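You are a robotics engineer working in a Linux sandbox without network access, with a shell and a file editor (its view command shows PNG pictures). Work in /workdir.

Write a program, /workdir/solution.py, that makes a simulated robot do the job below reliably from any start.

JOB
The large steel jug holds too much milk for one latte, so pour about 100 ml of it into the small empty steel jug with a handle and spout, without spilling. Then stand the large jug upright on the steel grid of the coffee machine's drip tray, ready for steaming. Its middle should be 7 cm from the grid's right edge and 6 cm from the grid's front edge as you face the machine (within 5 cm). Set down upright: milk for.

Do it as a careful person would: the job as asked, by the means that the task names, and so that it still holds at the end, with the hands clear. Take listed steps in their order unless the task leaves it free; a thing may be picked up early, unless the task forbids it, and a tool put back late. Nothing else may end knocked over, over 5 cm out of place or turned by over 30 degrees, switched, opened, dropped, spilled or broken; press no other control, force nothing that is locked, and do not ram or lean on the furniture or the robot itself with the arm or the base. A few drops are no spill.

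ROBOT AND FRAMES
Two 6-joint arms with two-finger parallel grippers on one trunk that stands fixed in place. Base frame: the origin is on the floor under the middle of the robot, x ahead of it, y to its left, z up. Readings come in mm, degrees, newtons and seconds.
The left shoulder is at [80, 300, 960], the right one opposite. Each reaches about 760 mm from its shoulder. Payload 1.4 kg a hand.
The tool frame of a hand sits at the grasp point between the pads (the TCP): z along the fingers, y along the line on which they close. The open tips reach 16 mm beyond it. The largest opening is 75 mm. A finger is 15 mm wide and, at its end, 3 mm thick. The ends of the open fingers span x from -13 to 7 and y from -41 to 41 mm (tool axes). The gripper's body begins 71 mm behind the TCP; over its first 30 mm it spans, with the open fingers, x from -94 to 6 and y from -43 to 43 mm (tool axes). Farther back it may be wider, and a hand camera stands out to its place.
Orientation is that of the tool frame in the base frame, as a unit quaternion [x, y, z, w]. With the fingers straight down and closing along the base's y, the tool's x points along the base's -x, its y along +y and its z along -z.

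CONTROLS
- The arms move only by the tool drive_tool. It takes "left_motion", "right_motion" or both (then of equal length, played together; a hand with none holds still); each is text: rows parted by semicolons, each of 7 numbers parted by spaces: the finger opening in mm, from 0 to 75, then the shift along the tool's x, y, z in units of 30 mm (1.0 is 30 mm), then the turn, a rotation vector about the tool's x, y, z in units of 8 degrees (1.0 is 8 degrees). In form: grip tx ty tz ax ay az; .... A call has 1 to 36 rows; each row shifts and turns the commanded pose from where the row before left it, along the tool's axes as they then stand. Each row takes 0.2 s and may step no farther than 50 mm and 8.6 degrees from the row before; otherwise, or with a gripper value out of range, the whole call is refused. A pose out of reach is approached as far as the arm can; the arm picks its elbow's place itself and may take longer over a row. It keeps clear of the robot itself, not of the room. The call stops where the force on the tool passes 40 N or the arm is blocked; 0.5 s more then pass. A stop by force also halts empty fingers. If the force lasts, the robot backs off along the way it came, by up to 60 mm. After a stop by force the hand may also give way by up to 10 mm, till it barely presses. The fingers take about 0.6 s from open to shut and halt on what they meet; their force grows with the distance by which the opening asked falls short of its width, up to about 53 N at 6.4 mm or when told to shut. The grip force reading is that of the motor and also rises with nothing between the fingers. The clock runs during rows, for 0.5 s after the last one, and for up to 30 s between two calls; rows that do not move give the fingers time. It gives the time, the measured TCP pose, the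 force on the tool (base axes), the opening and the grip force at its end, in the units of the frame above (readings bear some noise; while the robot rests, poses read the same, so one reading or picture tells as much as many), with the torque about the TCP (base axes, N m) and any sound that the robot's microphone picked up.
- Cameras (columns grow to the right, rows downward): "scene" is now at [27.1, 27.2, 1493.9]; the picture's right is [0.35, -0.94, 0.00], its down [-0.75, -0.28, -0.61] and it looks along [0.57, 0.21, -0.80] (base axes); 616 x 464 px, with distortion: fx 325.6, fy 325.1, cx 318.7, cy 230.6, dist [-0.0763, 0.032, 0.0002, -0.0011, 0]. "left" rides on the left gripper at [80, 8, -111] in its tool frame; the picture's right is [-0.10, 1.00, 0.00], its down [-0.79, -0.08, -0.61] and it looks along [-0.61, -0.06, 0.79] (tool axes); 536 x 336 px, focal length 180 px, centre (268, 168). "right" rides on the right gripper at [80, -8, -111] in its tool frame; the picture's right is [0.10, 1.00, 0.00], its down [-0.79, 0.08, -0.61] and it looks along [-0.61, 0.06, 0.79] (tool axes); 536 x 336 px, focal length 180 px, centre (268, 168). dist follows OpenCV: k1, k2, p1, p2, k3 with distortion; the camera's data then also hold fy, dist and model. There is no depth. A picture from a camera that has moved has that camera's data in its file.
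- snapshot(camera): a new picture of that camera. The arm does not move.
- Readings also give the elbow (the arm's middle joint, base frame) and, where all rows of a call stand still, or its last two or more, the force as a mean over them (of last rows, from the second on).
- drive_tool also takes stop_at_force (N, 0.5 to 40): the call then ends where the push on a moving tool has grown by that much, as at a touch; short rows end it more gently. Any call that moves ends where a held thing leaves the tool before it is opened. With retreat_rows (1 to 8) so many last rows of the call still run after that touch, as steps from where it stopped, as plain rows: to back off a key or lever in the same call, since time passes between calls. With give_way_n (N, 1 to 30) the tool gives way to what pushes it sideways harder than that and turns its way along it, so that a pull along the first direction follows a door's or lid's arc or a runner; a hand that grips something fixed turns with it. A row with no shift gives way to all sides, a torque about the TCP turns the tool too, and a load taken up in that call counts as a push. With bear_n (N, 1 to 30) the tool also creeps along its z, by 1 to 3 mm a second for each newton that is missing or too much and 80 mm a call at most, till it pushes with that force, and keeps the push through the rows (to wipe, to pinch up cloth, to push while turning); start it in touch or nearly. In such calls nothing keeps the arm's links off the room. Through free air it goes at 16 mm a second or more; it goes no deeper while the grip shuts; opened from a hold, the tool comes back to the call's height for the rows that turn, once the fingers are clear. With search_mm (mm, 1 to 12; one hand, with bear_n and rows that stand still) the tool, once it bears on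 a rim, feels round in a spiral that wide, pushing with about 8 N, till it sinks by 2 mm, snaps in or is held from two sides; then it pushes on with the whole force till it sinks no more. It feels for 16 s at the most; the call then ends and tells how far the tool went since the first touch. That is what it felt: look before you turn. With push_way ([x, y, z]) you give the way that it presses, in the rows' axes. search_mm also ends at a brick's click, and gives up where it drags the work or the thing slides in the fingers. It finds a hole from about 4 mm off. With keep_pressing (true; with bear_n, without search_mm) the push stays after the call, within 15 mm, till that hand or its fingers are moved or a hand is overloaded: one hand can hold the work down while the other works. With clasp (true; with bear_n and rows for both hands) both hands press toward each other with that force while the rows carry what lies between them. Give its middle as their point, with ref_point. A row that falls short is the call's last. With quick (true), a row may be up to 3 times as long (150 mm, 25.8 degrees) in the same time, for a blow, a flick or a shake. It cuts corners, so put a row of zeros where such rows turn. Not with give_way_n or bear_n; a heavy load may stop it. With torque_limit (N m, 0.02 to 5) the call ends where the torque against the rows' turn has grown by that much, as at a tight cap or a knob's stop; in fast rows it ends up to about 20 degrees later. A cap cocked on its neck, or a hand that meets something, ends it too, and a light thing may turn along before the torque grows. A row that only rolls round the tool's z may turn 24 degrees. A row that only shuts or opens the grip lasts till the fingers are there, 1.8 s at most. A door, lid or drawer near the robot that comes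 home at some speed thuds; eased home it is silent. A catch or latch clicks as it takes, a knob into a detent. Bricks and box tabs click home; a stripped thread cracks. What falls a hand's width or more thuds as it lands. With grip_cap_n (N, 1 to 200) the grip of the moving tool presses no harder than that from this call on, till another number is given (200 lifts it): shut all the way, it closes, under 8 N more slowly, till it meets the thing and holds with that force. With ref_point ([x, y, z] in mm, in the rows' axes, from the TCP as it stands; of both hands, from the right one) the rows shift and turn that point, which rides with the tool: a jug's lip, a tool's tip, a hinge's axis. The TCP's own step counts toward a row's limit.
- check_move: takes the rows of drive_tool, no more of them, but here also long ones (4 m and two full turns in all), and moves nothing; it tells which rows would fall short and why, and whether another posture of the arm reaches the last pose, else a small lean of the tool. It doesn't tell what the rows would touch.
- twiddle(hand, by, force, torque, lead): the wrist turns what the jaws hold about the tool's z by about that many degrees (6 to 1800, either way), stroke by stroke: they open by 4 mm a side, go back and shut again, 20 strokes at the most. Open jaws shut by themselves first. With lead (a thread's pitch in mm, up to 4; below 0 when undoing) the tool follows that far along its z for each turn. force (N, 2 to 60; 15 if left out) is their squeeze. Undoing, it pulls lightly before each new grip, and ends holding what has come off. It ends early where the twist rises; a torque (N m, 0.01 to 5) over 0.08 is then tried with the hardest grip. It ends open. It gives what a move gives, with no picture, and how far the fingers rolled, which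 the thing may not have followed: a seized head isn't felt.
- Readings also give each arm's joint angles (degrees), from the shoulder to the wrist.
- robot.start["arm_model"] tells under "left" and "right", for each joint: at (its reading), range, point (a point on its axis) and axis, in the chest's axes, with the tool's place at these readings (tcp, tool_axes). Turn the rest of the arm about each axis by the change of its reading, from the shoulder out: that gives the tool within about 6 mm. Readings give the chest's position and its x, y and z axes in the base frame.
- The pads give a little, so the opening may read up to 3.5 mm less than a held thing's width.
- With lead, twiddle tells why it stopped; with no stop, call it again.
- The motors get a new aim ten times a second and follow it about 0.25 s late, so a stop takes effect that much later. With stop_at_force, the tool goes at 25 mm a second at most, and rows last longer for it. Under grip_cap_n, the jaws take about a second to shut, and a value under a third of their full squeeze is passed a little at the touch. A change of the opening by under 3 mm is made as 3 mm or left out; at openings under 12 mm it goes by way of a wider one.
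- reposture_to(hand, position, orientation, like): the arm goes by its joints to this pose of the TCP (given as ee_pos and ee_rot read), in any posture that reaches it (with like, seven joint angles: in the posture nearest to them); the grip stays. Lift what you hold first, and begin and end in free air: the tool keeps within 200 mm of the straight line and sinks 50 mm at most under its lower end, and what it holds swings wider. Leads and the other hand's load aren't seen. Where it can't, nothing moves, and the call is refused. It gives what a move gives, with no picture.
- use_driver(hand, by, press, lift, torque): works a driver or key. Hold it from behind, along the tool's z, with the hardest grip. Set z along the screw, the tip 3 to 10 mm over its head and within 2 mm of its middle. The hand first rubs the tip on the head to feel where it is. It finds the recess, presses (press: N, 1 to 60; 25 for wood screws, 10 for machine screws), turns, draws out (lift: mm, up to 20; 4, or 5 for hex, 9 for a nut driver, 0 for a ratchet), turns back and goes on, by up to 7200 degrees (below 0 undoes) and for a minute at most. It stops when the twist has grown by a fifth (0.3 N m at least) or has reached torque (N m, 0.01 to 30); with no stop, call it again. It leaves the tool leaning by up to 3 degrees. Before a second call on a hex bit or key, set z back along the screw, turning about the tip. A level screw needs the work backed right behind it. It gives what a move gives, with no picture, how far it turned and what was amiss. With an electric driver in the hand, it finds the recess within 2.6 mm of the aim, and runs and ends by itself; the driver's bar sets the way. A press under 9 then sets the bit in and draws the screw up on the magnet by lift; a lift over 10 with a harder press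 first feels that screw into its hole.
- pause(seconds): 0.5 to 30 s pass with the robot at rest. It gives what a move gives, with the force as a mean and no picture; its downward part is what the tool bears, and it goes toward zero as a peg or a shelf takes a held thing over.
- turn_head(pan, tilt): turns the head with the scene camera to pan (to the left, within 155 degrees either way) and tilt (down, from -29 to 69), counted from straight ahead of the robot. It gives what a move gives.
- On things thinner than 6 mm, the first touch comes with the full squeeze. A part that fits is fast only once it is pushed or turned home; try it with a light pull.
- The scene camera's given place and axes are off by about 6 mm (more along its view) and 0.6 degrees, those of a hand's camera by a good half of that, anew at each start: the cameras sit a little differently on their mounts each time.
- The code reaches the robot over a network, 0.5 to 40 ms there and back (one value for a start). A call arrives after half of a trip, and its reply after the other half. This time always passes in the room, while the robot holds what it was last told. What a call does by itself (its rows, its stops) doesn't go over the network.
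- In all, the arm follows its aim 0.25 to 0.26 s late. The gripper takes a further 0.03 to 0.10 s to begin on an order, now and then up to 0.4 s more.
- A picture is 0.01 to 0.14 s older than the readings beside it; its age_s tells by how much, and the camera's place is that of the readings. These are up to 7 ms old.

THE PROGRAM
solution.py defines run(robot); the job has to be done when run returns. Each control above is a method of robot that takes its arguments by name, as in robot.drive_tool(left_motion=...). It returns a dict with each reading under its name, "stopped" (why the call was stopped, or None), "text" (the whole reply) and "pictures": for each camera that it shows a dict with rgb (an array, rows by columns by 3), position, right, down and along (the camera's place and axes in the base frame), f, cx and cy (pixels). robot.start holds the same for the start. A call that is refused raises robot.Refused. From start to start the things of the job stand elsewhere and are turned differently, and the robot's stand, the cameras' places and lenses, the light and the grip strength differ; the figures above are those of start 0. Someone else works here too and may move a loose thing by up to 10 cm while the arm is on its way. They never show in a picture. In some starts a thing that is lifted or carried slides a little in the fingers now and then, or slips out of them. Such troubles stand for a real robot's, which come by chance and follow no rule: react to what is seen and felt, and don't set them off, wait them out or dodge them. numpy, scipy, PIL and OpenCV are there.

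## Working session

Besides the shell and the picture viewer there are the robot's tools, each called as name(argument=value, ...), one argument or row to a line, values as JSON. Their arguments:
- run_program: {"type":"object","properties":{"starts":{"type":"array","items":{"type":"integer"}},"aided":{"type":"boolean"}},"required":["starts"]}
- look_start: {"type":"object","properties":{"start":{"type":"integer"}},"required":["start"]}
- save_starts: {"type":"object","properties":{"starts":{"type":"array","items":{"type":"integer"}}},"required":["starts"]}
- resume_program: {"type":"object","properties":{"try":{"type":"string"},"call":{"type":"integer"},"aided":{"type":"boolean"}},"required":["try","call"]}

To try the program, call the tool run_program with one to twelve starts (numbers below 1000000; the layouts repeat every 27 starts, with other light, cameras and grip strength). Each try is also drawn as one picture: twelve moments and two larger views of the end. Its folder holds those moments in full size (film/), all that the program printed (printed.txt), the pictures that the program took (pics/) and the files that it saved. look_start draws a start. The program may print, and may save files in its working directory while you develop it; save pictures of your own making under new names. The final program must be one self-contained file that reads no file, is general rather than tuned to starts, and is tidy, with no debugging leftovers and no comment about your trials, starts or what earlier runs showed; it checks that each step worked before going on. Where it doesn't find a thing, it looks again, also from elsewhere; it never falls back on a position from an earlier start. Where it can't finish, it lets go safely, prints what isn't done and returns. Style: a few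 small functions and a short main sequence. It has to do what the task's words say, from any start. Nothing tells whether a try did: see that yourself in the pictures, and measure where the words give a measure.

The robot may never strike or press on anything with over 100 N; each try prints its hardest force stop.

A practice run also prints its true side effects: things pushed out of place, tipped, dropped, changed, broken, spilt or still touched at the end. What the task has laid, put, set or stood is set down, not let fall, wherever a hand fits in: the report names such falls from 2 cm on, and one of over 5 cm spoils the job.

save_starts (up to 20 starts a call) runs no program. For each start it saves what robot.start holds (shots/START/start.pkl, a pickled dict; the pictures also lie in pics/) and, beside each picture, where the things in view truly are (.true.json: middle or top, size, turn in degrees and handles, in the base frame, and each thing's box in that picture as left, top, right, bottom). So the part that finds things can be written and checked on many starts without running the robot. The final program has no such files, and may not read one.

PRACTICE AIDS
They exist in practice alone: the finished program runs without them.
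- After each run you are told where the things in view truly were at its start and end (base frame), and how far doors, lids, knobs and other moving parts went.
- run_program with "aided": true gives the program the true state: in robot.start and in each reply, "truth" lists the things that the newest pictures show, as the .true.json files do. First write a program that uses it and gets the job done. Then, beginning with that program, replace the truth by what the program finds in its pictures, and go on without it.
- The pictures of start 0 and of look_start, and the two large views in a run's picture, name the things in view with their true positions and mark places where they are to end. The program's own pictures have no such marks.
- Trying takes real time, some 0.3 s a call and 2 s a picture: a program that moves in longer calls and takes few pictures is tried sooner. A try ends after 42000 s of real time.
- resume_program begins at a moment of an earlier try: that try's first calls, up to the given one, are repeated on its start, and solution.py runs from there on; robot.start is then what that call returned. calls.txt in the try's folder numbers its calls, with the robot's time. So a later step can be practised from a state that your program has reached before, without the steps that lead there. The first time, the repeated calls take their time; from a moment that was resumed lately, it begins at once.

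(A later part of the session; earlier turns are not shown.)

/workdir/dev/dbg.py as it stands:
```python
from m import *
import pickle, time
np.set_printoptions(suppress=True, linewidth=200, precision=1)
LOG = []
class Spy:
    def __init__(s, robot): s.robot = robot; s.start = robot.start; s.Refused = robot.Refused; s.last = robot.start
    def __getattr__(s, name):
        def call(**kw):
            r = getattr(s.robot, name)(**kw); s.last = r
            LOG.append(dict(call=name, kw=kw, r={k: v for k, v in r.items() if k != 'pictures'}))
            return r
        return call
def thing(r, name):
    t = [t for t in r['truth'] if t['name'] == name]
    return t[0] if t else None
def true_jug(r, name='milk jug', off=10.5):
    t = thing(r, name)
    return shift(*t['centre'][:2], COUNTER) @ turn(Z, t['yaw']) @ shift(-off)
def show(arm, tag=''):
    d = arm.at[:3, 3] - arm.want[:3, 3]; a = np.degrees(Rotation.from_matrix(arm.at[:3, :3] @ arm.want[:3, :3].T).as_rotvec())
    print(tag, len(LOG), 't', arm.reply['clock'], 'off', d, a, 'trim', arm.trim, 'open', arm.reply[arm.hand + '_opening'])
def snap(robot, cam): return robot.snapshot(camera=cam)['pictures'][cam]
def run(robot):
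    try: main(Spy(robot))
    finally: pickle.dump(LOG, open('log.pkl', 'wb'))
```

```bash
cd /workdir/dev; cat j.py; cat spy.py; cat mk.sh; cat man2.py
```

```text
from m import *


# ---------------------------------------------------------------- the job

class Job:
    """The robot's arms and what it has found out so far."""

    def __init__(self, robot):
        self.robot, self.arms = robot, {hand: Arm(robot, hand) for hand in SIDE}
        self.room = self.jug = self.hold = self.first_volume = self.volume = self.steepest = None
        self.lead, self.placed = POUR_LEAD, False

    @property
    def poured(self):
        return 0.0 if self.volume is None else self.first_volume - self.volume

    def view(self, camera="scene"):
        return View(self.robot.snapshot(camera=camera)["pictures"][camera])


def weight_of(volume):
    return EMPTY_WEIGHT + 0.0101 * (volume or USUAL_FILL)


def travel(job, arm, tool):
    arm.leave(weight_of(job.volume))
    arm.trim = np.zeros(6)
    room = job.room and job.room._replace(large=None if job.hold else job.jug)
    arm.follow(route(room, arm.hand, arm.want, tool, job.hold.tool if arm.holding else None))


def clear_view(job):
    """Swings both arms out to the sides; a jug that is still held stays upright."""
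    if job.hold and not job.hold.arm.holding:
        job.hold = None
    for arm in job.arms.values():
        if arm.opening == 0 and not (job.hold and job.hold.arm is arm):
            arm.release()
        tool = shift(225, 535 * SIDE[arm.hand], 1130) @ tool_axes(55 * SIDE[arm.hand], 55)
        if arm.holding:
            heading = azimuth_of(job.hold.tool[:, 2])
            tool = shift(260, 600 * SIDE[arm.hand], 1150) @ turn(Z, 55 * SIDE[arm.hand] - heading) @ unshifted(job.hold.tool)
        if not np.allclose(arm.want, tool, atol=0.1):
            travel(job, arm, tool)
        if arm.miss > 15:
            arm.take_stock()


def survey(job):
    """Finds the machine and the jugs that stand on the counter, turning the head until it sees them."""
    clear_view(job)
    for pan, tilt in HEAD_POSES:
        job.robot.turn_head(pan=pan, tilt=tilt)
        job.robot.pause(seconds=0.5)
        view = job.view()
        machine, machine_match = find_machine(view)
        jugs = find_jugs(view, machine, [SMALL] if job.hold else [SMALL, np.eye(4)])
        if min(machine_match, *(match for _, match in jugs)) > STANDING_MATCH:
            small = jugs[0][0] @ inverse(SMALL)
            if job.room and np.linalg.norm(small[:3, 3] - job.room.small[:3, 3]) < 15:
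                small = view.fit(jug_outline, job.room.small @ SMALL, *NEAR)[0] @ inverse(SMALL)
            job.room, job.jug = Room(view.eye, machine, small), None if job.hold else jugs[1][0]
            return
    raise Setback("the two jugs and the coffee machine aren't all in sight")


NEAR = [5, 5, 0, 0, 0, 4], (2, 1, 1, 1, 0, 0, 0)


def pick_up(job, grasp):
    """Homes in on the jug with the hand's camera, pinches it and lifts it just off the counter."""
    arm, seen = job.arms[grasp.hand], job.jug
    look = approach(seen @ grasp.tool)[0]
    travel(job, arm, look)
    for stage, spread, limit in [(1, [16, 16, 8, 3, 3, 5], 45), (2, [3, 3, 3, 2, 2, 2], 14)]:
        arm.settle(5)
        found, match = job.view(arm.hand).fit(jug_outline, seen, spread)
        if match < CLOSE_MATCH or np.linalg.norm(step(seen @ grasp.tool, found @ grasp.tool)[0]) > limit:
            raise Setback("the jug isn't where it stood")
        seen = found
        poses = approach(seen @ grasp.tool)
        arm.way_out = [poses[1], look] if stage == 2 else [look]
        arm.go(poses[stage], mm=15 if stage == 1 else 7)
    arm.settle()
    arm.go(poses[3], mm=5)
    if arm.miss > 10:
        raise Setback("the fingers are caught on the jug")
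    arm.grip(0)
    if not arm.holding:
        raise Setback("the fingers missed the jug")
    job.hold = Hold(arm, grasp, job.jug)
    arm.way_out = [shift(z=CLEAR if grasp.by_handle else 50) @ arm.at]
    arm.go(shift(z=SKIM) @ arm.at, mm=2, weight=weight_of(job.volume))


def set_down(job, place):
    """Lowers the jug from just above a place, leaves its weight to that, and lets go."""
    hold, arm = job.hold, job.hold.arm
    arm.go(hold.tools(shift(z=4) @ place), mm=2.5, rest=0)
    arm.follow(line(arm.want, hold.tools(shift(z=-1) @ place), mm=0.5), weight=0.0)
    if hold.jug[2, 3] < place[2, 3] - 25:
        raise Setback("nothing bears the jug there")
    job.jug, job.hold = place, None
    arm.release()


def stand_aside(job, goal_risks):
    """Stands the carried jug on the counter where another grasp can take it on."""
    hold = job.hold
    stations, onward = plan_stations(job.room, job.room.small, goal_risks)
    lowering = carry_risk(job.room, hold.grasp, shift(z=CLEAR if hold.grasp.by_handle else 50) @ stations)
    risk_left, station = best(onward[grasp_index(hold.grasp)] + lowering, stations)
    if risk_left == np.inf:
        raise Setback("there is no free place for the jug")
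    above = hold.tools(shift(z=CLEAR if hold.grasp.by_handle else 50) @ station)
    travel(job, hold.arm, above)
    hold.arm.settle(5)
    hold.arm.way_out = [above]
    hold.arm.go(hold.tools(shift(z=SKIM) @ station))
    set_down(job, station)


def grasp_index(grasp):
    return next(index for index, other in enumerate(GRASPS) if other is grasp)


def take_hold(job, goal_risk):
    """Gets the jug into a grasp that serves a goal, turning it on the counter first where need be."""
    for _ in range(6):
        goal_risks = [goal_risk(job.room, grasp) if grasp.by_handle else np.inf for grasp in GRASPS]
        if job.hold and goal_risks[grasp_index(job.hold.grasp)] < np.inf:
            return
        if job.hold:
            stand_aside(job, goal_risks)
        else:
            risk_ahead, grasp, station = plan_grasp(job.room, job.jug, goal_risks)
            if risk_ahead == np.inf:
                raise Setback("no hand can get at the jug")
            pick_up(job, grasp)
            if station is None:
                return
            arm = job.hold.arm
            arm.way_out = []
            arm.follow(joint_path(arm.hand, [arm.want, job.hold.tools(shift(z=SKIM) @ station)]))
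            arm.way_out = [shift(z=50) @ arm.want]
            set_down(job, station)
        survey(job)
    raise Setback("the jug didn't come into the right grasp")


def pour_risk(room, grasp):
    return plan_pour(room, grasp)[0] + plan_gauge(room, grasp)[0] + min(place_risk(room, grasp), 6)


def place_risk(room, grasp):
    return plan_place(room, grasp)[0]


def gauge(job):
    """Shows the jug to the head camera and reads how much milk it holds; gives the jug's pose."""
    hold = job.hold
    travel(job, hold.arm, hold.tools(plan_gauge(job.room, hold.grasp)[1]))
    hold.arm.settle(5)
    job.robot.pause(seconds=1.0)
    view = job.view()
    jug = hold.find(view, [14, 14, 8, 2.5, 2.5, 6])
    volume, contrast = milk_volume(view, jug)
    if contrast < MILK_CONTRAST:
        raise Setback("the milk's level can't be made out")
    job.volume, job.first_volume = volume, job.first_volume or volume
    hold.arm.weight = weight_of(volume)
    return jug


def aim_at_small(job):
    """Checks that the small jug still stands where it did, and corrects the held jug's place by the same picture."""
    hold, stood = job.hold, job.room.small @ SMALL
    hold.arm.settle(5)
    view = job.view()
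    centres, radii = hold.balls()
    shape = partly_hidden(jug_outline, stood, np.r_[centres, apply(hold.jug, [25 * Z, 55 * Z, 85 * Z])], np.r_[radii, 45, 45, 45])
    small, match = view.fit(shape, stood, *NEAR)
    if match < HELD_MATCH or np.linalg.norm(small[:2, 3] - stood[:2, 3]) > 10:
        raise Setback("the small jug isn't where it stood")
    hold.believe(hold.find(view, [10, 10, 1.5, 1.5, 0, 6]))


def tip(job, ready, steepest, volume_after):
    """Tilts the jug over the small one, first to just short of pouring, and back; gives the tilt reached."""
    hold, arm = job.hold, job.hold.arm
    azimuth = plan_pour(job.room, hold.grasp)[1]

    def tools(first, last, per_row, margin):
        tilts = np.linspace(first, last, int(abs(last - first) / per_row) + 2)
        return hold.tools(pour_poses(job.room.small, azimuth, tilts, margin))

    travel(job, arm, tools(0, 0, 1, 32)[0])
    aim_at_small(job)
    arm.way_out = [arm.want]
    arm.follow(tools(0, ready, 2.5, 28))
    aim_at_small(job)
    arm.go(tools(ready, ready, 1, 14)[0], mm=5)
    arm.settle(4)
    arm.follow(tools(ready, steepest, 0.8, 14), weight=weight_of(volume_after), rest=POUR_ROWS)
    reached = np.degrees(np.arccos(hold.jug[2, 2]))
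    arm.follow(np.vstack([tools(steepest, ready, 3, 14), tools(ready, 0, 3.5, 28)]))
    arm.way_out = []
    return reached


def pour(job):
    """Pours in rounds and reads the level after each; the first falls short on purpose and shows how the jug pours."""
    job.hold.believe(gauge(job))
    lead, share, reached = POUR_LEAD, 0.55, 0.0
    for _ in range(5):
        if job.poured > PORTION - SHORTFALL:
            return
        volume_after = job.volume - share * (PORTION - job.poured)
        ready = tilt_for(job.volume) + min(lead - POUR_LEAD, 0) - 5
        reached = tip(job, ready, max(tilt_for(volume_after) + lead, reached + 1.8), volume_after)
        gauge(job)
        lead, share = reached - tilt_for(job.volume), 1.0
        print(f"poured {job.poured:.0f} ml so far")
    if job.poured < PORTION - SHORTFALL:
        raise Setback("the milk doesn't run")


def stand_on_grid(job):
    hold, arm = job.hold, job.hold.arm
    target = plan_place(job.room, hold.grasp)[1]
    way = way_in(target)
    travel(job, arm, hold.tools(shift(z=25) @ way[0]))
    for before in (shift(z=25) @ way[0], way[1]):
        arm.go(hold.tools(before))
        arm.settle(5)
        hold.believe(hold.find(job.view(), [10, 10, 2, 3, 3, 6]))
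    arm.go(hold.tools(way[1]))
    arm.settle(5)
    arm.way_out = list(hold.tools(way[[5, 3, 1]]))
    arm.follow(np.vstack([line(a, b, mm=8) for a, b in zip(hold.tools(way[1:]), hold.tools(way[2:]))]))
    set_down(job, target)
    job.placed = True
    back = arm.way_out[0]
    arm.way_out = [back, shift(-60, 0, 30) @ back]


def stands_on_grid(job):
    clear_view(job)
    jug, match = job.view().fit(jug_outline, job.jug, [12, 12, 0, 0, 0, 8])
    off = apply(inverse(job.room.machine), [jug[:3, 3]])[0, :2] - GOAL
    return match > STANDING_MATCH and np.linalg.norm(off) < 45


def give_up(job):
    try:
        clear_view(job)
        if job.hold:
            stand_aside(job, np.zeros(len(GRASPS)))
            clear_view(job)
    except Setback as problem:
        print("Can't clear the hands:", problem)
    if job.poured < PORTION - SHORTFALL:
        print(f"Not done: only about {job.poured:.0f} of {PORTION:.0f} ml are poured.")
    print("Not done: the large jug isn't seen standing on the grid.")


def run(robot):
    job = Job(robot)
    for _ in range(ATTEMPTS):
        try:
            if not job.placed:
                survey(job)
                if job.poured < PORTION - SHORTFALL:
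                    take_hold(job, pour_risk)
                    pour(job)
                take_hold(job, place_risk)
                stand_on_grid(job)
            if stands_on_grid(job):
                print(f"Done: about {job.poured:.0f} ml are poured, and the large jug stands on the grid.")
                return
            break
        except Setback as problem:
            print("Looking again:", problem)
    give_up(job)


import pickle, time
np.set_printoptions(suppress=True, linewidth=200, precision=1)
LOG = []
class Spy:
    def __init__(s, robot): s.robot = robot; s.start = robot.start; s.Refused = robot.Refused
    def __getattr__(s, name):
        def call(**kw):
            r = getattr(s.robot, name)(**kw)
            LOG.append(dict(call=name, kw=kw, r={k: v for k, v in r.items() if k != 'pictures'}))
            return r
        return call
def _wrap(owner, name, what):
    f = owner[name] if isinstance(owner, dict) else getattr(owner, name)
    def g(*a, **k):
        LOG.append(dict(call='>' + name)); out = f(*a, **k); LOG.append(dict(call='<' + name, **what(a, out))); return out
    if isinstance(owner, dict): owner[name] = g
    else: setattr(owner, name, g)
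_wrap(View, 'fit', lambda a, o: dict(shape=a[1].__name__ if a[1].__name__!='outline' else ('bare_masked' if abs(np.linalg.norm(a[2][:3,0])-1)<.01 else 'small_masked'), pts=apply(o[0], a[1](a[0].eye_in(o[0]))[0]).astype(np.float32) if len(LOG)<1e9 else 0, guess=a[2], spread=a[3], pose=o[0], match=o[1]))
_wrap(globals(), 'milk_volume', lambda a, o: dict(jug=a[1], out=o))
_wrap(globals(), 'find_jugs', lambda a, o: dict(machine=a[1], out=o))
_wrap(globals(), 'plan_grasp', lambda a, o: dict(risk=o[0], grasp=o[1] and grasp_index(o[1]), station=o[2]))
_wrap(globals(), 'tip', lambda a, o: dict(args=a[1:], reached=o, small=a[0].room.small))
for _n in ('pick_up', 'set_down', 'stand_on_grid', 'stand_aside'): _wrap(globals(), _n, lambda a, o: dict(target=a[0].jug, tool=a[0].hold and a[0].hold.tool.copy(), offset=a[0].hold and a[0].hold.offset.copy()))
_run = run
def run(robot):
    try: _run(Spy(robot))
    finally: pickle.dump(LOG, open('log.pkl', 'wb'))
#!/bin/bash
cd /workdir/dev; cat "$@" | grep -v -E "^from (k|m|v|p|j|dbg) import" > ../solution.py
from lg import *
from p import *
def room_lines(pic, dbg=None):
    grey = (255 * (pic['rgb'].mean(2) / 255) ** 0.6).astype(np.uint8)
    ends = cv2.createLineSegmentDetector().detect(grey)[0].reshape(-1, 2, 2)
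    length = np.linalg.norm(ends[:, 0] - ends[:, 1], axis=1); middle = ends.mean(1)
    keep = (length > 18) & ((np.abs(middle[:, 0] - 268) > 112) | (middle[:, 1] < 150))
    rays = np.dstack([(ends + 0.5 - [pic['cx'], pic['cy']]) / pic['f'], np.ones((len(ends), 2))]) @ np.array([pic['right'], pic['down'], pic['along']])
    normals = np.cross(rays[:, 0], rays[:, 1]); normals /= np.linalg.norm(normals, axis=1)[:, None]
    return normals[keep], length[keep], ends[keep]
PRI=np.array([.5,.7,.7,3,2,3])
def solve(hand,obs):
    d=np.zeros(6)
    for width in np.geomspace(5,0.5,25):
        H=np.diag(1/PRI**2)*.5; g=-H@d; info=[]
        for q,n0,l,_ in obs:
            T,_,ax=chain(hand,q+d); n=n0@chain(hand,q)[0][:3,:3]@T[:3,:3].T
            k=np.abs(n).argmin(1); r=np.degrees(n[np.arange(len(n)),k]); w=np.minimum(l/60,1.5)**2/(1+(r/width)**2)**2/(width**2+.25)
            J=np.cross(n,np.eye(3)[k])@ax.T; H=H+(J.T*w)@J; g=g-(J.T*w)@r; info.append((k,r))
        d=d+np.linalg.solve(H,g)
    return d,np.sqrt(np.diag(np.linalg.inv(H))),info
def pics(run):
    L=pickle.load(open('../runs/'+run+'/log.pkl','rb')); fs=sorted(f for f in glob.glob('../runs/'+run+'/pics/*.png') if not os.path.basename(f).startswith('000')); k=-1; last={}
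    for e in L:
        if e['call']=='snapshot':
            k+=1; h=e['kw']['camera']
            if h!='scene': yield h,fs[k],last,e['r']
        elif 'r' in e and 'left_ee_pos' in e['r']: last=e['r']
if __name__=='__main__':
    ims=[]
    for run in sys.argv[1:]:
      for hand in SIDE:
        obs=[]; P=[]
        for h,f,m,r in pics(run):
            if h!=hand: continue
            pic=load(f); q=joints(h,rd(m,h)); obs.append((q,*room_lines(pic))); P.append(pic)
            d,s,_=solve(h,obs[-1:]); d2,s2,info=solve(h,obs); T=chain(h,q+d2)[0]; t=[t for t in r.get('truth',[]) if t['name']=='milk jug']
            print(run[:3],os.path.basename(f)[:5],'one',np.r_[d[1:4].sum(),d[4:]],s[3:],'all',np.r_[d2[1:4].sum(),d2[4:]],s2[3:],'tilt %.1f true %s'%(np.degrees(np.arccos(abs(T[2,1]))),t[0]['tilt']) if m[h+'_opening']<10 else '')
        for pic,o,(k,r) in zip(P,obs,info if obs else []):
            im=pic['rgb'].copy()
            for e,kk,rr in zip(o[3],k,r): cv2.line(im,*[tuple(int(a) for a in p) for p in e],tuple(int(c) for c in 255*np.eye(3)[kk]) if abs(rr)<.8 else (255,255,0),1)
            ims.append(im)
    montage(ims[::max(1,len(ims)//9)][:9],3,1)
```

```bash
cd /workdir/dev; for f in lg.py seq.py rel.py pr.py ov.py base.py mont.py an6.py; do echo "#### $f"; cat $f; done; ls ../runs ../shots
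```

```text
#### lg.py
from t import *
import sys
def events(run):
    L=pickle.load(open(run+'/log.pkl','rb')); fs=sorted(f for f in glob.glob(run+'/pics/*.png') if not os.path.basename(f).startswith('000')); k=-1; last=None; inside=0; tr=None
    for e in L:
        c=e['call']
        if c=='snapshot': k+=1; tr=e['r'].get('truth')
        elif 'r' in e and 'left_ee_pos' in e['r']: last=e['r']
        if c=='>find_jugs': inside=1
        if c=='<find_jugs': inside=0
        if inside: continue
        yield e,(fs[k] if k>=0 else None),last,tr
def tj(tr,name='milk jug'):
    t=[t for t in tr or [] if t['name']==name]
    return f"true {t[0]['centre']} {t[0]['yaw']} {t[0]['tilt']}" if t else ''
def cen(J): return f"{apply(J,[[10.5,0,55]])[0].round()} {yaw_of(J):.0f} {np.degrees(np.arccos(min(1,J[2,2]/np.linalg.norm(J[:3,2])))):.1f}"
if __name__=='__main__':
  for run in sys.argv[1:]:
    print('==',run); G={}
    for e,f,m,tr in events('../runs/'+run):
        c=e['call']; n=f and os.path.basename(f)[:5]
        if c=='<fit' and e['shape']!='machine_outline': print(n,e['shape'][:4],f"m {e['match']:.2f} d",(mid(e['pose'])-mid(e['guess'])).round(),rv(inverse(e['guess'])@e['pose']).round(),cen(e['pose']),tj(tr) if e['shape'][0]=='b' else '')
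        if c=='<find_jugs': print(n,'survey',[f'{cen(J)} m {s:.2f}' for J,s in e['out']],tj(tr))
        if c=='<milk_volume': print(n,'MILK %.0f %.3f'%e['out'])
        if c=='<plan_grasp': print('plan %.1f'%e['risk'],e['grasp'],e['station'] is not None and cen(e['station']))
        if c=='<tip': print('tip',np.round(e['args'],1),'reached %.1f'%e['reached'])
        if c in('>set_down','>stand_on_grid','>stand_aside'): print(c)
        if c=='drive_tool':
            r=e['r']; h=[k for k in e['kw'] if 'motion' in k][0][:-7]
            if r['stopped'] or any('reach' in k or 'sound' in k for k in r): print('STOP',r['clock'],r['stopped'],[(k,r[k]) for k in r if 'reach' in k or 'sound' in k],r[h+'_ee_pos'],r[h+'_joint angles'])
            rows=e['kw'][h+'_motion'].split(';')
            g=float(rows[0].split()[0])
            if g!=G.get(h,42): G[h]=g; print('shut' if g==0 else 'open',r['clock'],r[h+'_opening'],tj(r.get('truth')))
#### seq.py
from t import *
import sys
L=pickle.load(open('../runs/'+sys.argv[1]+'/log.pkl','rb')); n=0; a,b=int(sys.argv[2]),int(sys.argv[3])
for e in L:
    if 'r' not in e:
        if a<=n<=b and e['call'][0]=='>' and e['call']!='>fit': print(e['call'])
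        continue
    n+=1
    if not a<=n<=b: continue
    r=e['r']
    if e['call']=='drive_tool':
        h=[k for k in e['kw'] if 'motion' in k][0][:-7]; rows=e['kw'][h+'_motion'].split(';'); T=rd(r,h)
        t=[t for t in r.get('truth',[]) if t['name']=='milk jug']
        print(n,r['clock'],h[0],len(rows),rows[-1].split()[0][:4],r[h+'_ee_pos'],'z',T[:3,2].round(2),'y',T[:3,1].round(2),'F',r[h+'_contact_force'],r[h+'_opening'],r['stopped'] or '',[(k,r[k]) for k in r if 'reach' in k or 'sound' in k] or '',(t[0]['centre'],t[0]['yaw'],t[0]['tilt']) if t else '')
    else:
        t=[t for t in r.get('truth',[]) if t['name']=='milk jug']
        print(n,e['call'],e['kw'],(t[0]['centre'],t[0]['yaw'],t[0]['tilt']) if t else '')
#### rel.py
from t import *
import sys
L=pickle.load(open('../runs/'+sys.argv[1]+'/log.pkl','rb')); n=0
for e in L:
    if 'r' not in e: continue
    n+=1; r=e['r']
    if e['call']=='drive_tool':
        h=[k for k in e['kw'] if 'motion' in k][0][:-7]; rows=e['kw'][h+'_motion'].split(';'); T=rd(r,h)
        t=[t for t in r.get('truth',[]) if t['name']=='milk jug']
        if t and float(rows[-1].split()[0])==0:
            t=t[0]; az=azimuth_of(T[:3,2]); c=apply(inverse(T),[t['centre']])[0]
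            print(n,r['clock'],len(rows),'az %.0f'%az,'rel yaw %.0f'%((t['yaw']-az+180)%360-180),'tilt',t['tilt'],'read tilt %.1f'%np.degrees(np.arccos(abs(T[2,1]))),'pitch %.1f'%np.degrees(np.arcsin(-T[2,2])),'c',c.round(),r[h+'_opening'],r[h+'_finger_force'],r[h+'_joint angles'])
#### pr.py
from lg import *
for run in sys.argv[1:]:
    print(run); rows=[]
    for e,f,m,tr in events('../runs/'+run):
        c=e['call']
        if c=='>tip': rows=[]
        if c=='drive_tool':
            t=[t for t in e['r'].get('truth',[]) if t['name']=='milk jug']; h=[k for k in e['kw'] if 'motion' in k][0][:-7]
            if t: rows.append((t[0]['tilt'],t[0]['yaw'],e['r'][h+'_joint angles'],t[0]['centre']))
        if c=='<tip': print('  tip',np.round(e['args'],1),'reached %.1f'%e['reached'],'true',max(rows))
        if c=='<milk_volume': print('  MILK %.0f'%e['out'][0],'tilt_for %.1f'%tilt_for(e['out'][0]))
print(t)
#### ov.py
from lg import *
# overlay fits: ov.py RUN picnumbers
run=sys.argv[1]; want=sys.argv[2:]; ims=[]
for e,f,m,tr in events('../runs/'+run):
    if e['call']=='<fit' and os.path.basename(f)[:3] in want and e['shape']!='machine_outline':
        pic=load(f); v=View(pic); P=e['pts']
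        if 'scene' in f: ims+= [draw(pic,[P[:1]],400,130,project(pic,mid(e['pose'])[None])[0]),draw(pic,[P],400,130,project(pic,mid(e['pose'])[None])[0])]
        else: ims+=[np.array(Image.fromarray(draw(pic,[P],1.5,536,(268,268)))[:504] if 0 else draw(pic,[P],1.5,536,(268,268))[:504])]
montage(ims,4 if 'scene' in f and ims[0].shape[1]<500 else 2,1)
#### base.py
from kin import *
import pickle, time
LOG = []
def read_pose(r, hand):
    return pose(Rot.from_quat(r[hand + "_ee_rot"]).as_matrix(), r[hand + "_ee_pos"])
def gap(A, B):
    D = np.linalg.inv(A) @ B
    return D[:3, 3], np.degrees(Rot.from_matrix(D[:3, :3]).as_rotvec())
def between(A, B, mm, deg):
    t, a = gap(A, B)
    n = max(1, int(np.ceil(max(np.linalg.norm(t) / mm, np.linalg.norm(a) / deg))))
    return [A @ pose(Rot.from_rotvec(np.radians(a) * k / n).as_matrix(), t * k / n) for k in range(1, n + 1)]
class Arm:
    def __init__(s, robot, hand):
        s.robot, s.hand = robot, hand
        s.r = robot.start
        s.aim = read_pose(s.r, hand); s.grip = 75
    @property
    def at(s): return read_pose(s.r, s.hand)
    def follow(s, poses, **kw):
        for i in range(0, len(poses), 36):
            rows = []
            for P in poses[i:i + 36]:
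                t, a = gap(s.aim, P); s.aim = P
                rows.append(" ".join(f"{v:.5f}" for v in [s.grip, *(t / 30), *(a / 8)]))
            s.r = s.robot.drive_tool(**{s.hand + "_motion": ";".join(rows)}, **kw)
            LOG.append(dict(hand=s.hand, aim=s.aim, r=s.r))
            d = s.at[:3, 3] - s.aim[:3, 3]
            a = np.degrees(Rot.from_matrix(s.at[:3, :3] @ s.aim[:3, :3].T).as_rotvec())
            print(s.hand, 't', s.r['clock'], 'aim', s.aim[:3, 3].round(), 'off', d.round(1), a.round(1), 'F', s.r[s.hand + '_contact_force'], 'open', s.r[s.hand + '_opening'], s.r[s.hand + '_finger_force'], s.r['stopped'], list(s.r['pictures']))
            if s.r['stopped']:
                print(s.r['text']); s.aim = s.at; break
        return s.r
    def go(s, T, mm=30, deg=7, **kw):
        return s.follow(between(s.aim, T, mm, deg), **kw)
    def hold(s, n=3, **kw):
        return s.follow([s.aim] * n, **kw)
def snap(robot, cam):
    r = robot.snapshot(camera=cam); LOG.append(dict(snap=cam, r=r)); return r['pictures'][cam]
def thing(r, name):
    return [t for t in r['truth'] if t['name'] == name][0]
def run(robot):
    try: main(robot)
    finally: pickle.dump(LOG, open('log.pkl', 'wb'))
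#### mont.py
import sys
from PIL import Image, ImageDraw
def montage(files, cols, scale, out='/tmp/a.png', crop=None):
    ims=[Image.open(f).convert('RGB') if isinstance(f,str) else Image.fromarray(f) for f in files]
    if crop: ims=[i.crop(crop) for i in ims]
    w=int(max(i.width for i in ims)*scale); h=int(max(i.height for i in ims)*scale)
    W=Image.new('RGB',(w*cols,h*((len(ims)+cols-1)//cols)))
    for k,i in enumerate(ims):
        W.paste(i.resize((int(i.width*scale),int(i.height*scale)),Image.LANCZOS),(w*(k%cols),h*(k//cols)))
        if isinstance(files[k],str): ImageDraw.Draw(W).text((w*(k%cols)+3,h*(k//cols)+3),files[k][-28:],fill=(255,255,0))
    W.save(out)
if __name__=='__main__':
    montage(sys.argv[3:],int(sys.argv[1]),float(sys.argv[2]))
#### an6.py
from t import *
from p import *
import sys
def name(g): i=[k for k,h in enumerate(GRASPS) if h is g][0]; return f"{g.hand[0]}{'+-'[i//3%2]}{i%3}" if i<12 else f"{g.hand[0]}rim{i}"
def room_of(s):
    tr=truth(s); gy=thing(tr,'brewing spot')['top'][1]
    return Room(np.array([35,8,1494.]),shift(731,gy-75,961),true_jug(tr,'small milk jug',9)), true_jug(tr)
def solve(room,J):
    P=[plan_pour(room,g) for g in GRASPS[:12]]; M=[plan_gauge(room,g) for g in GRASPS[:12]]; Q=[plan_place(room,g) for g in GRASPS[:12]]
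    goal=[p[0]+m[0]+min(q[0],6) for p,m,q in zip(P,M,Q)]+[np.inf]*24; out=''
    for k in range(4):
        r,g,st=plan_grasp(room,J,goal)
        if r==np.inf: return out+' FAIL'
        i=[k for k,h in enumerate(GRASPS) if h is g][0]
        out+=f' {name(g)}({pick_risk(room,g,J):.1f})'
        if r==np.inf: return out+' FAIL'
        if st is None: return out+f' pour {P[i][0]:.1f}@{P[i][1]} gauge {M[i][0]:.1f}@{yaw_of(M[i][1]):.0f} place {Q[i][0]:.1f}@{yaw_of(Q[i][1]):.0f},{Q[i][1][1,3]-room.machine[1,3]:.0f} best {min(q[0] for q in Q):.1f}'
        J=st; out+=f'->{st[:2,3].round()},{yaw_of(st):.0f}'
    return out
if __name__=='__main__':
  if len(sys.argv)>1:
    rng=np.random.default_rng(int(sys.argv[1])); n=0
    for k in range(150):
        s=k%27; room,J=room_of(s); a=rng.uniform(0,7); d=shift(*(rng.uniform(50,100)*np.array([np.cos(a),np.sin(a)])))
        if k%2: J=d@J@turn(Z,rng.uniform(-20,20))
        else: room=room._replace(small=d@room.small)
        if min(J[0,3],room.small[0,3])<380 or max(J[0,3],room.small[0,3])>640 or np.linalg.norm(J[:2,3]-room.small[:2,3])<130: continue
        o=solve(room,J); n+=1
        if 'FAIL' in o or 'best inf' in o or o.count('->')>2 or 'pour 9' in o or 'gauge 8' in o: print(s,J[:2,3].round(),round(yaw_of(J)),room.small[:2,3].round(),o)
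    print(n); sys.exit()
  for s in range(27):
    room,J=room_of(s); t0=time.time(); print(s,solve(room,J),round(time.time()-t0,1))
../runs:
003_start0
004_start14
005_start0
006_start0
006_start1
006_start10
006_start11
006_start2
006_start3
006_start4
006_start5
006_start6
006_start7
006_start8
006_start9
007_start22
008_start22
008_start3
009_start22
010_start22
011_start3
012_start3
013_start1
013_start22
013_start3

../shots:
0
1
10
11
12
13
14
15
16
17
18
19
2
20
21
22
23
24
25
26
3
4
5
6
7
8
9
```

```bash
cd /workdir/dev; cat t.py; python lg.py 013_start1 013_start3 013_start22
```

```text
from v import *
from dbg import *
import json, glob, os
from PIL import Image
from mont import montage
def load(f):
    c = json.load(open(f[:-4] + '.json')); c = {k: (np.array(v) if isinstance(v, list) else v) for k, v in c.items()}
    c['rgb'] = np.array(Image.open(f).convert('RGB')); return c
def rd(r, h):
    T = shift(*r[h + '_ee_pos']); T[:3, :3] = Rotation.from_quat(r[h + '_ee_rot']).as_matrix(); return T
def shots(run):
    """(picture file, snapshot reply, last move reply)"""
    L = pickle.load(open(run + '/log.pkl', 'rb')); fs = sorted(f for f in glob.glob(run + '/pics/*.png') if not os.path.basename(f).startswith('000')); out = []; last = None
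    for e in L:
        if e['call'] == 'snapshot': out.append((fs[len(out)], e['r'], last))
        elif 'left_ee_pos' in e['r']: last = e['r']
    return out
def draw(pic, ptsets, z=4, size=None, centre=None, gamma=.8):
    us = [project(pic, p) for p in ptsets]; u = np.vstack(us)
    if size is None: size = int((u.max(0) - u.min(0)).max() + 24)
    c = (((u.min(0) + u.max(0)) / 2 if centre is None else np.array(centre)) - size / 2).astype(int)
    if z > 20: z = z / size
    im = np.array(Image.fromarray(pic['rgb']).crop((*c, *(c + size))).point(lambda v: 255 * (v / 255) ** gamma).resize((int(size * z), int(size * z)), Image.BICUBIC))
    for uu, col in zip(us, [(255, 0, 0), (0, 255, 0), (0, 120, 255), (255, 255, 0)] * 5):
        for q in (uu - c + .5) * z - .5: cv2.circle(im, tuple(int(a) for a in q * 8), 9, col, -1, cv2.LINE_AA, 3)
    return im
def rv(A): return np.degrees(Rotation.from_matrix(A[:3, :3]).as_rotvec())
def mid(J): return apply(J, [[0, 0, 70.]])[0]
def project(pic, p):
    v = View.__new__(View); v.picture = pic; v.eye = np.array(pic['position'], float); return np.stack(v.pixels(p), -1)
def ol(view, shape, T): return apply(T, shape(view.eye_in(T))[0])
def yaw_of(T): return np.degrees(np.arctan2(T[1, 0], T[0, 0]))
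def truth(s): return dict(truth=json.load(open(f'/workdir/shots/{s % 27}/pics/000_scene.true.json'))['things'])
== 013_start1
006_s survey ['[573. -56. 945.] 15 0.0 m 0.42', '[ 415. -185.  955.] 143 0.0 m 0.41'] true [395.0, -182.0, 955.0] 144.0 0
plan 18.8 29 [ 410. -133.  955.] -168 0.0
009_r jug_ m 0.38 d [-11.   2.   7.] [ 0. -2. -1.] [ 404. -182.  963.] 143 2.3 
011_r jug_ m 0.46 d [ 1. -1. -1.] [-0.  0.  0.] [ 405. -184.  962.] 143 1.9 
shut 28.9 4.8 true [411.0, -177.0, 958.0] 131.0 5
>set_down
open 42.9 41.7 true [403.0, -122.0, 955.0] -180.0 0
035_s survey ['[573. -56. 945.] 15 0.0 m 0.42', '[ 423. -123.  955.] -180 0.0 m 0.41'] true [403.0, -122.0, 955.0] -180.0 0
035_s jug_ m 0.42 d [1. 0. 0.] [0. 0. 0.] [574. -56. 945.] 15 0.0 
plan 10.8 3 [ 410. -303.  955.] 180 0.0
040_l jug_ m 0.44 d [-26.   5. -21.] [-2. -8.  0.] [ 395. -118.  935.] -179 8.4 
042_l jug_ m 0.40 d [11.  1. -7.] [-1.  0.  2.] [ 406. -118.  928.] -177 8.4 
shut 78.8 2.8 true [403.0, -125.0, 956.0] -175.0 2
>set_down
open 93.2 41.7 true [390.0, -310.0, 955.0] -174.0 0
066_s survey ['[573. -57. 945.] 15 0.0 m 0.42', '[ 411. -316.  955.] -170 0.0 m 0.41'] true [390.0, -310.0, 955.0] -174.0 0
066_s jug_ m 0.42 d [-0. -0.  0.] [0. 0. 0.] [574. -56. 945.] 15 0.0 
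plan 9.0 5 [ 473. -262.  955.] -132 0.0
069_l jug_ m 0.43 d [-29.  12. -20.] [-6. -7. -2.] [ 380. -303.  936.] -172 9.0 
071_l jug_ m 0.34 d [10.  1. -4.] [2. 1. 3.] [ 391. -303.  931.] -169 6.7 
shut 126.0 2.8 true [388.0, -313.0, 957.0] -168.0 4
>set_down
open 140.6 41.7 true [450.0, -259.0, 955.0] -130.0 0
090_s survey ['[573. -57. 945.] 15 0.0 m 0.42', '[ 472. -262.  955.] -130 0.0 m 0.43'] true [450.0, -259.0, 955.0] -130.0 0
090_s jug_ m 0.42 d [-0. -0.  0.] [0. 0. 0.] [573. -56. 945.] 15 0.0 
plan 5.1 9 False
094_r jug_ m 0.44 d [-17. -13.  -5.] [-1.  1. -3.] [ 455. -274.  950.] -133 1.3 
096_r jug_ m 0.39 d [ 0. -4.  9.] [-1.  3. -0.] [ 456. -277.  958.] -134 4.0 
shut 176.4 2.8 true [454.0, -267.0, 956.0] -117.0 2
107_s bare m 0.49 d [-21. -13.  -1.] [-1. -2.  9.] [ 253.   -9. 1149.] -15 2.5 true [240.0, -11.0, 1142.0] -12.0 2
107_s MILK 226 0.086
110_s smal m 0.43 d [-0.  0.  0.] [0. 0. 0.] [573. -56. 945.] 15 0.0 
110_s bare m 0.39 d [20. -1. -0.] [-1. -0. -1.] [ 607. -125. 1070.] -73 1.7 true [585.0, -124.0, 1067.0] -68.0 3
113_s smal m 0.41 d [-0.  0.  0.] [ 0.  0. -0.] [573. -57. 945.] 15 0.0 
113_s bare m 0.45 d [-5. -4. -0.] [-0.  0. -1.] [ 587. -146. 1050.] -73 43.4 true [572.0, -146.0, 1045.0] -67.0 40
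tip [ 43.7  59.6 171.2] reached 59.2
120_s bare m 0.49 d [-14.   7.  -3.] [0. 2. 5.] [ 259.   12. 1143.] -18 1.9 true [246.0, 7.0, 1142.0] -19.0 2
120_s MILK 192 0.109
123_s smal m 0.38 d [ 2. -0.  0.] [0. 0. 0.] [575. -57. 945.] 15 0.0 
123_s bare m 0.38 d [ 5.  1. -1.] [-1.  0. 12.] [ 592. -120. 1070.] -60 0.9 true [569.0, -119.0, 1069.0] -67.0 3
125_s smal m 0.40 d [ 2. -1.  0.] [0. 0. 4.] [575. -57. 945.] 19 0.0 
125_s bare m 0.44 d [ 2. -4.  0.] [-0. -0. -1.] [ 594. -142. 1050.] -72 46.4 true [573.0, -143.0, 1046.0] -81.0 44
tip [ 46.7  65.6 126.2] reached 65.2
134_s bare m 0.51 d [-27.  18.  -3.] [ 1.  1. -5.] [ 246.   19. 1147.] -29 1.7 true [235.0, 14.0, 1145.0] -30.0 3
134_s MILK 143 0.128
137_s smal m 0.35 d [0. 2. 0.] [ 0.  0. -0.] [574. -55. 945.] 15 0.0 
137_s bare m 0.36 d [-0.  2. -0.] [-1. -0. -0.] [ 586. -121. 1074.] -72 0.4 true [564.0, -119.0, 1072.0] -78.0 4
139_s smal m 0.39 d [ 0. -0.  0.] [0. 0. 4.] [574. -56. 945.] 19 0.0 
139_s bare m 0.45 d [ 0. -1.  0.] [ 1.  0. -1.] [ 592. -139. 1048.] -74 50.8 true [572.0, -143.0, 1045.0] -82.0 48
tip [ 51.3  67.  126.2] reached 66.7
146_s bare m 0.49 d [-26.  15.  -3.] [-0.  2. -5.] [ 248.   17. 1145.] -29 2.6 true [237.0, 13.0, 1144.0] -28.0 2
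146_s MILK 130 0.141
>stand_on_grid
158_s survey ['[574. -57. 945.] 25 0.0 m 0.40'] true [294.0, -565.0, 1117.0] -127.0 5
158_s jug_ m 0.40 d [ 1. -1.  0.] [0. 0. 7.] [574. -57. 945.] 21 0.0 
>stand_on_grid
170_s survey ['[570. -49. 945.] 27 0.0 m 0.38'] true [293.0, -565.0, 1116.0] -127.0 5
170_s jug_ m 0.38 d [-3.  6.  0.] [0. 0. 3.] [571. -50. 945.] 24 0.0 
>stand_on_grid
STOP 351.4 None [('right hand out of reach, approached as far as the arm can', 'row 36 (row 36: joint 4 at its end (1 is at the shoulder); short by 13.0 mm and 2.0 degrees)')] [602.4, -413.0, 1288.3] [4.9, 51.6, 0.0, 42.4, -86.8, 155.1, -24.8]
182_s survey ['[567. -54. 945.] 26 0.0 m 0.39'] true [294.0, -575.0, 1120.0] -127.0 7
182_s jug_ m 0.39 d [-3. -4.  0.] [0. 0. 2.] [568. -54. 945.] 26 0.0 
>stand_on_grid
194_s survey ['[564. -54. 945.] 26 0.0 m 0.38'] true [294.0, -574.0, 1123.0] -127.0 7
194_s jug_ m 0.39 d [-3. -0.  0.] [ 0.  0. -0.] [565. -54. 945.] 26 0.0 
>stand_on_grid
STOP 409.7 None [('right hand out of reach, approached as far as the arm can', 'row 4 (row 4: joint 4 at its end (1 is at the shoulder); short by 10.0 mm and 1.0 degrees)')] [631.1, -317.8, 1204.0] [15.3, 60.1, 0.0, 34.6, -85.7, 169.4, -35.2]
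STOP 413.6 None [('right hand out of reach, approached as far as the arm can', "row 1 (row 1: the arm can't take that pose from this posture; short by 9.0 mm and 1.0 degrees)")] [642.2, -286.8, 1178.2] [18.1, 71.8, 0.0, 17.3, -81.8, 169.2, -41.3]
STOP 414.8 None [('right hand out of reach, approached as far as the arm can', 'row 2 (row 2: joint 3 at its end (1 is at the shoulder); short by 34.0 mm and 4.0 degrees)')] [635.8, -320.6, 1195.5] [15.0, 68.2, 0.0, 21.9, -85.0, 167.5, -40.9]
STOP 415.7 None [('right hand out of reach, approached as far as the arm can', 'row 2 (row 2: joint 3, 4 at its end (1 is at the shoulder); short by 16.0 mm and 3.0 degrees)')] [609.8, -317.1, 1212.1] [16.2, 74.6, 0.0, 5.2, -88.3, 168.3, -47.3]
205_s survey ['[564. -54. 945.] 25 0.0 m 0.38'] true [615.0, -327.0, 1144.0] -154.0 41
205_s jug_ m 0.39 d [-0. -0.  0.] [ 0.  0. -0.] [565. -54. 945.] 26 0.0 
>stand_on_grid
STOP 421.1 None [('right hand out of reach, approached as far as the arm can', 'row 7 (row 7: joint 3 at its end (1 is at the shoulder); short by 3.0 mm and 3.0 degrees)')] [634.5, -284.0, 1201.6] [18.6, 76.8, 0.0, 1.7, -72.8, 170.7, -32.3]
STOP 424.8 None [('right hand out of reach, approached as far as the arm can', "row 1 (row 1: the arm can't take that pose from this posture; short by 12.0 mm and 1.0 degrees)")] [635.8, -260.3, 1184.6] [20.9, 76.4, 0.0, 5.4, -77.7, 172.2, -35.2]
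STOP 425.8 None [('right hand out of reach, approached as far as the arm can', "row 1 (row 1: the arm can't take that pose from this posture; short by 14.0 mm and 6.0 degrees)")] [636.1, -261.9, 1186.7] [20.7, 74.7, 0.0, 8.3, -77.8, 172.2, -35.8]
STOP 426.7 None [('right hand out of reach, approached as far as the arm can', 'row 2 (row 2: joint 3, 4 at its end (1 is at the shoulder); short by 15.0 mm and 3.0 degrees)')] [614.0, -258.3, 1192.9] [22.0, 75.7, 0.0, 3.3, -85.3, 174.5, -44.9]
215_s survey ['[564. -55. 945.] 27 0.0 m 0.39'] true [616.0, -262.0, 1128.0] -142.0 40
215_s jug_ m 0.39 d [-0. -0.  0.] [0. 0. 0.] [565. -54. 945.] 26 0.0 
>stand_on_grid
STOP 441.3 None [('right hand out of reach, approached as far as the arm can', 'row 5 (row 5: joint 3 at its end (1 is at the shoulder); short by 26.0 mm and 3.0 degrees)')] [649.7, -273.0, 1111.9] [19.3, 83.4, 0.0, 3.9, -69.1, 172.0, -57.7]
STOP 442.4 None [('right hand out of reach, approached as far as the arm can', 'row 3 (row 3: joint 4 at its end (1 is at the shoulder); short by 15.0 mm and 3.0 degrees)')] [629.5, -262.1, 1117.9] [21.1, 83.1, 0.0, 3.5, -82.0, 173.4, -66.4]
225_s survey ['[563. -55. 945.] 25 0.0 m 0.39'] true [598.0, -279.0, 1058.0] -128.0 72
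225_s jug_ m 0.39 d [-1. -1.  0.] [ 0.  0. -1.] [564. -55. 945.] 25 0.0 
>stand_on_grid
STOP 464.1 stopped in row 36 (right hand): the arm was blocked; the commanded pose is now the measured one [] [631.3, -500.6, 1253.8] [-4.0, 70.2, 0.0, 8.2, -52.6, 154.3, -32.5]
== 013_start3
006_s survey ['[426. 139. 945.] -48 0.0 m 0.46', '[589. -39. 955.] 129 0.0 m 0.40'] true [576.0, -39.0, 955.0] 131.0 0
plan 6.1 7 [ 485. -158.  955.] 60 0.0
010_r jug_ m 0.45 d [-10.   2.   9.] [0. 1. 1.] [579. -37. 964.] 130 1.0 
012_r jug_ m 0.37 d [-3. -3.  1.] [-2. -0. -0.] [576. -40. 965.] 130 2.2 
shut 29.0 2.7 true [576.0, -39.0, 955.0] 131.0 1
>set_down
open 46.0 41.7 true [478.0, -162.0, 955.0] 61.0 0
034_s survey ['[427. 139. 945.] -47 0.0 m 0.46', '[ 491. -162.  955.] 59 0.0 m 0.43'] true [478.0, -162.0, 955.0] 61.0 0
034_s jug_ m 0.46 d [ 0. -0.  0.] [0. 0. 0.] [427. 139. 945.] -47 0.0 
plan 2.5 0 False
037_l jug_ m 0.38 d [-12.  -8.  24.] [-2.  2.  4.] [ 479. -170.  978.] 64 2.9 
039_l jug_ m 0.29 d [-4.  3.  8.] [2. 3. 1.] [ 474. -168.  986.] 64 4.7 
shut 81.1 2.7 true [479.0, -161.0, 956.0] 59.0 2
050_s bare m 0.51 d [ 8. -3. -4.] [3. 4. 2.] [ 280.    9. 1143.] 27 5.6 true [265.0, 8.0, 1153.0] 27.0 4
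050_s MILK 285 0.144
053_s smal m 0.45 d [ 1. -0.  0.] [ 0.  0. -1.] [427. 139. 945.] -48 0.0 
053_s bare m 0.46 d [-1.  3. -0.] [ 0.  0. -5.] [ 456.  208. 1074.] 55 0.1 true [441.0, 207.0, 1080.0] 61.0 2
055_s smal m 0.45 d [-0. -0.  0.] [ 0.  0. -0.] [427. 139. 945.] -48 0.0 
055_s bare m 0.49 d [ 3.  9. -0.] [ 0. -0.  0.] [ 466.  229. 1057.] 61 38.1 true [449.0, 225.0, 1067.0] 66.0 38
tip [ 38.1  54.3 230.1] reached 54.0
063_s bare m 0.54 d [ -7.  -4. -13.] [-0.  0. -5.] [ 267.    6. 1139.] 19 0.2 true [251.0, 5.0, 1153.0] 22.0 2
063_s MILK 246 0.139
066_s smal m 0.41 d [ 1. -1.  0.] [0. 0. 0.] [428. 138. 945.] -47 0.0 
066_s bare m 0.45 d [-13.  -5.  -0.] [-0.  0. -4.] [ 441.  200. 1077.] 56 0.7 true [427.0, 198.0, 1082.0] 58.0 2
069_s smal m 0.40 d [ 0. -1.  0.] [0. 0. 1.] [427. 138. 945.] -46 0.0 
069_s bare m 0.47 d [-2.  8. -0.] [-1.  0. -1.] [ 464.  229. 1050.] 58 41.9 true [450.0, 227.0, 1059.0] 56.0 43
tip [ 41.9  59.4 185.1] reached 59.4
079_s bare m 0.51 d [ 0. -4. -9.] [ 1. -0. -0.] [ 274.    9. 1146.] 24 0.8 true [260.0, 9.0, 1155.0] 20.0 2
079_s MILK 160 0.169
>stand_on_grid
082_s bare m 0.35 d [ -4. -22.  -1.] [-1. -6. -0.] [ 633.  116. 1088.] 120 6.6 true [614.0, 121.0, 1090.0] 116.0 6
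084_s bare m 0.37 d [-12.   3.   0.] [-8.  0.  9.] [ 657.  139. 1063.] 130 7.3 true [649.0, 141.0, 1069.0] 117.0 1
>set_down
open 177.1 41.7 true [780.0, 143.0, 1018.0] 111.0 4
096_s jug_ m 0.36 d [6. 6. 0.] [ 0.  0. -7.] [ 794.  143. 1016.] 114 0.0 
== 013_start22
006_s survey ['[484. 314. 945.] 12 0.0 m 0.41', '[578.  -2. 955.] 66 0.0 m 0.42'] true [571.0, 6.0, 955.0] 68.0 0
plan 2.5 0 False
010_l jug_ m 0.41 d [  4.  11. -12.] [ 4.  0. -0.] [581.  10. 943.] 66 4.4 
013_l jug_ m 0.31 d [ 1.  0. -1.] [0. 1. 1.] [582.  10. 942.] 67 4.7 
shut 31.4 2.8 true [573.0, 7.0, 955.0] 65.0 0
028_s bare m 0.51 d [-9.  7. -9.] [  1.  -1. -13.] [ 267.   14. 1140.] 11 1.6 true [264.0, 20.0, 1141.0] 11.0 4
028_s MILK 257 0.130
032_s smal m 0.39 d [2. 0. 0.] [0. 0. 2.] [487. 315. 945.] 13 0.0 
032_s bare m 0.40 d [17. 10.  1.] [ 2.  0. -1.] [ 485.  388. 1078.] 94 1.4 true [477.0, 391.0, 1077.0] 99.0 2
034_s smal m 0.39 d [ 3. -0.  0.] [0. 0. 2.] [487. 314. 945.] 14 0.0 
034_s bare m 0.49 d [-7.  2.  0.] [0. 0. 4.] [ 456.  399. 1053.] 100 40.5 true [452.0, 405.0, 1052.0] 102.0 39
tip [ 40.9  56.8 202. ] reached 56.7
043_s bare m 0.53 d [-11. -12.  -5.] [-1.  0. -6.] [ 259.   -0. 1145.] 17 1.4 true [257.0, 7.0, 1145.0] 18.0 3
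043_s MILK 229 0.133
045_s smal m 0.33 d [4. 0. 0.] [ 0.  0. -2.] [488. 314. 945.] 9 0.0 
045_s bare m 0.43 d [-5. -4.  0.] [-2.  0. -6.] [ 465.  379. 1071.] 90 1.6 true [461.0, 381.0, 1072.0] 88.0 3
048_s smal m 0.36 d [4. 2. 0.] [0. 0. 1.] [489. 316. 945.] 12 0.0 
048_s bare m 0.50 d [-2.  2.  1.] [ 1. -0. -1.] [ 465.  401. 1051.] 95 43.3 true [461.0, 407.0, 1049.0] 95.0 41
tip [ 43.5  63.1 157. ] reached 62.9
059_s bare m 0.52 d [ -6. -14.  -5.] [-1.  1. -1.] [ 268.   -3. 1146.] 23 0.8 true [264.0, 5.0, 1148.0] 22.0 1
059_s MILK 165 0.150
>stand_on_grid
063_s bare m 0.36 d [0. 5. 0.] [-0.  0. -0.] [ 635.  137. 1092.] 121 0.6 true [629.0, 136.0, 1090.0] 122.0 5
065_s bare m 0.32 d [ 8. -4.  0.] [-1.  3.  1.] [ 672.  129. 1064.] 122 2.0 true [658.0, 132.0, 1062.0] 121.0 3
>set_down
open 133.9 41.6 true [783.0, 135.0, 1016.0] 120.0 0
078_s jug_ m 0.37 d [19. -2.  0.] [ 0.  0. -6.] [ 803.  131. 1016.] 115 0.0 
```

```bash
cd /workdir/dev; python ov.py 013_start1 040 042 094 096
```

```text
(no output)
```

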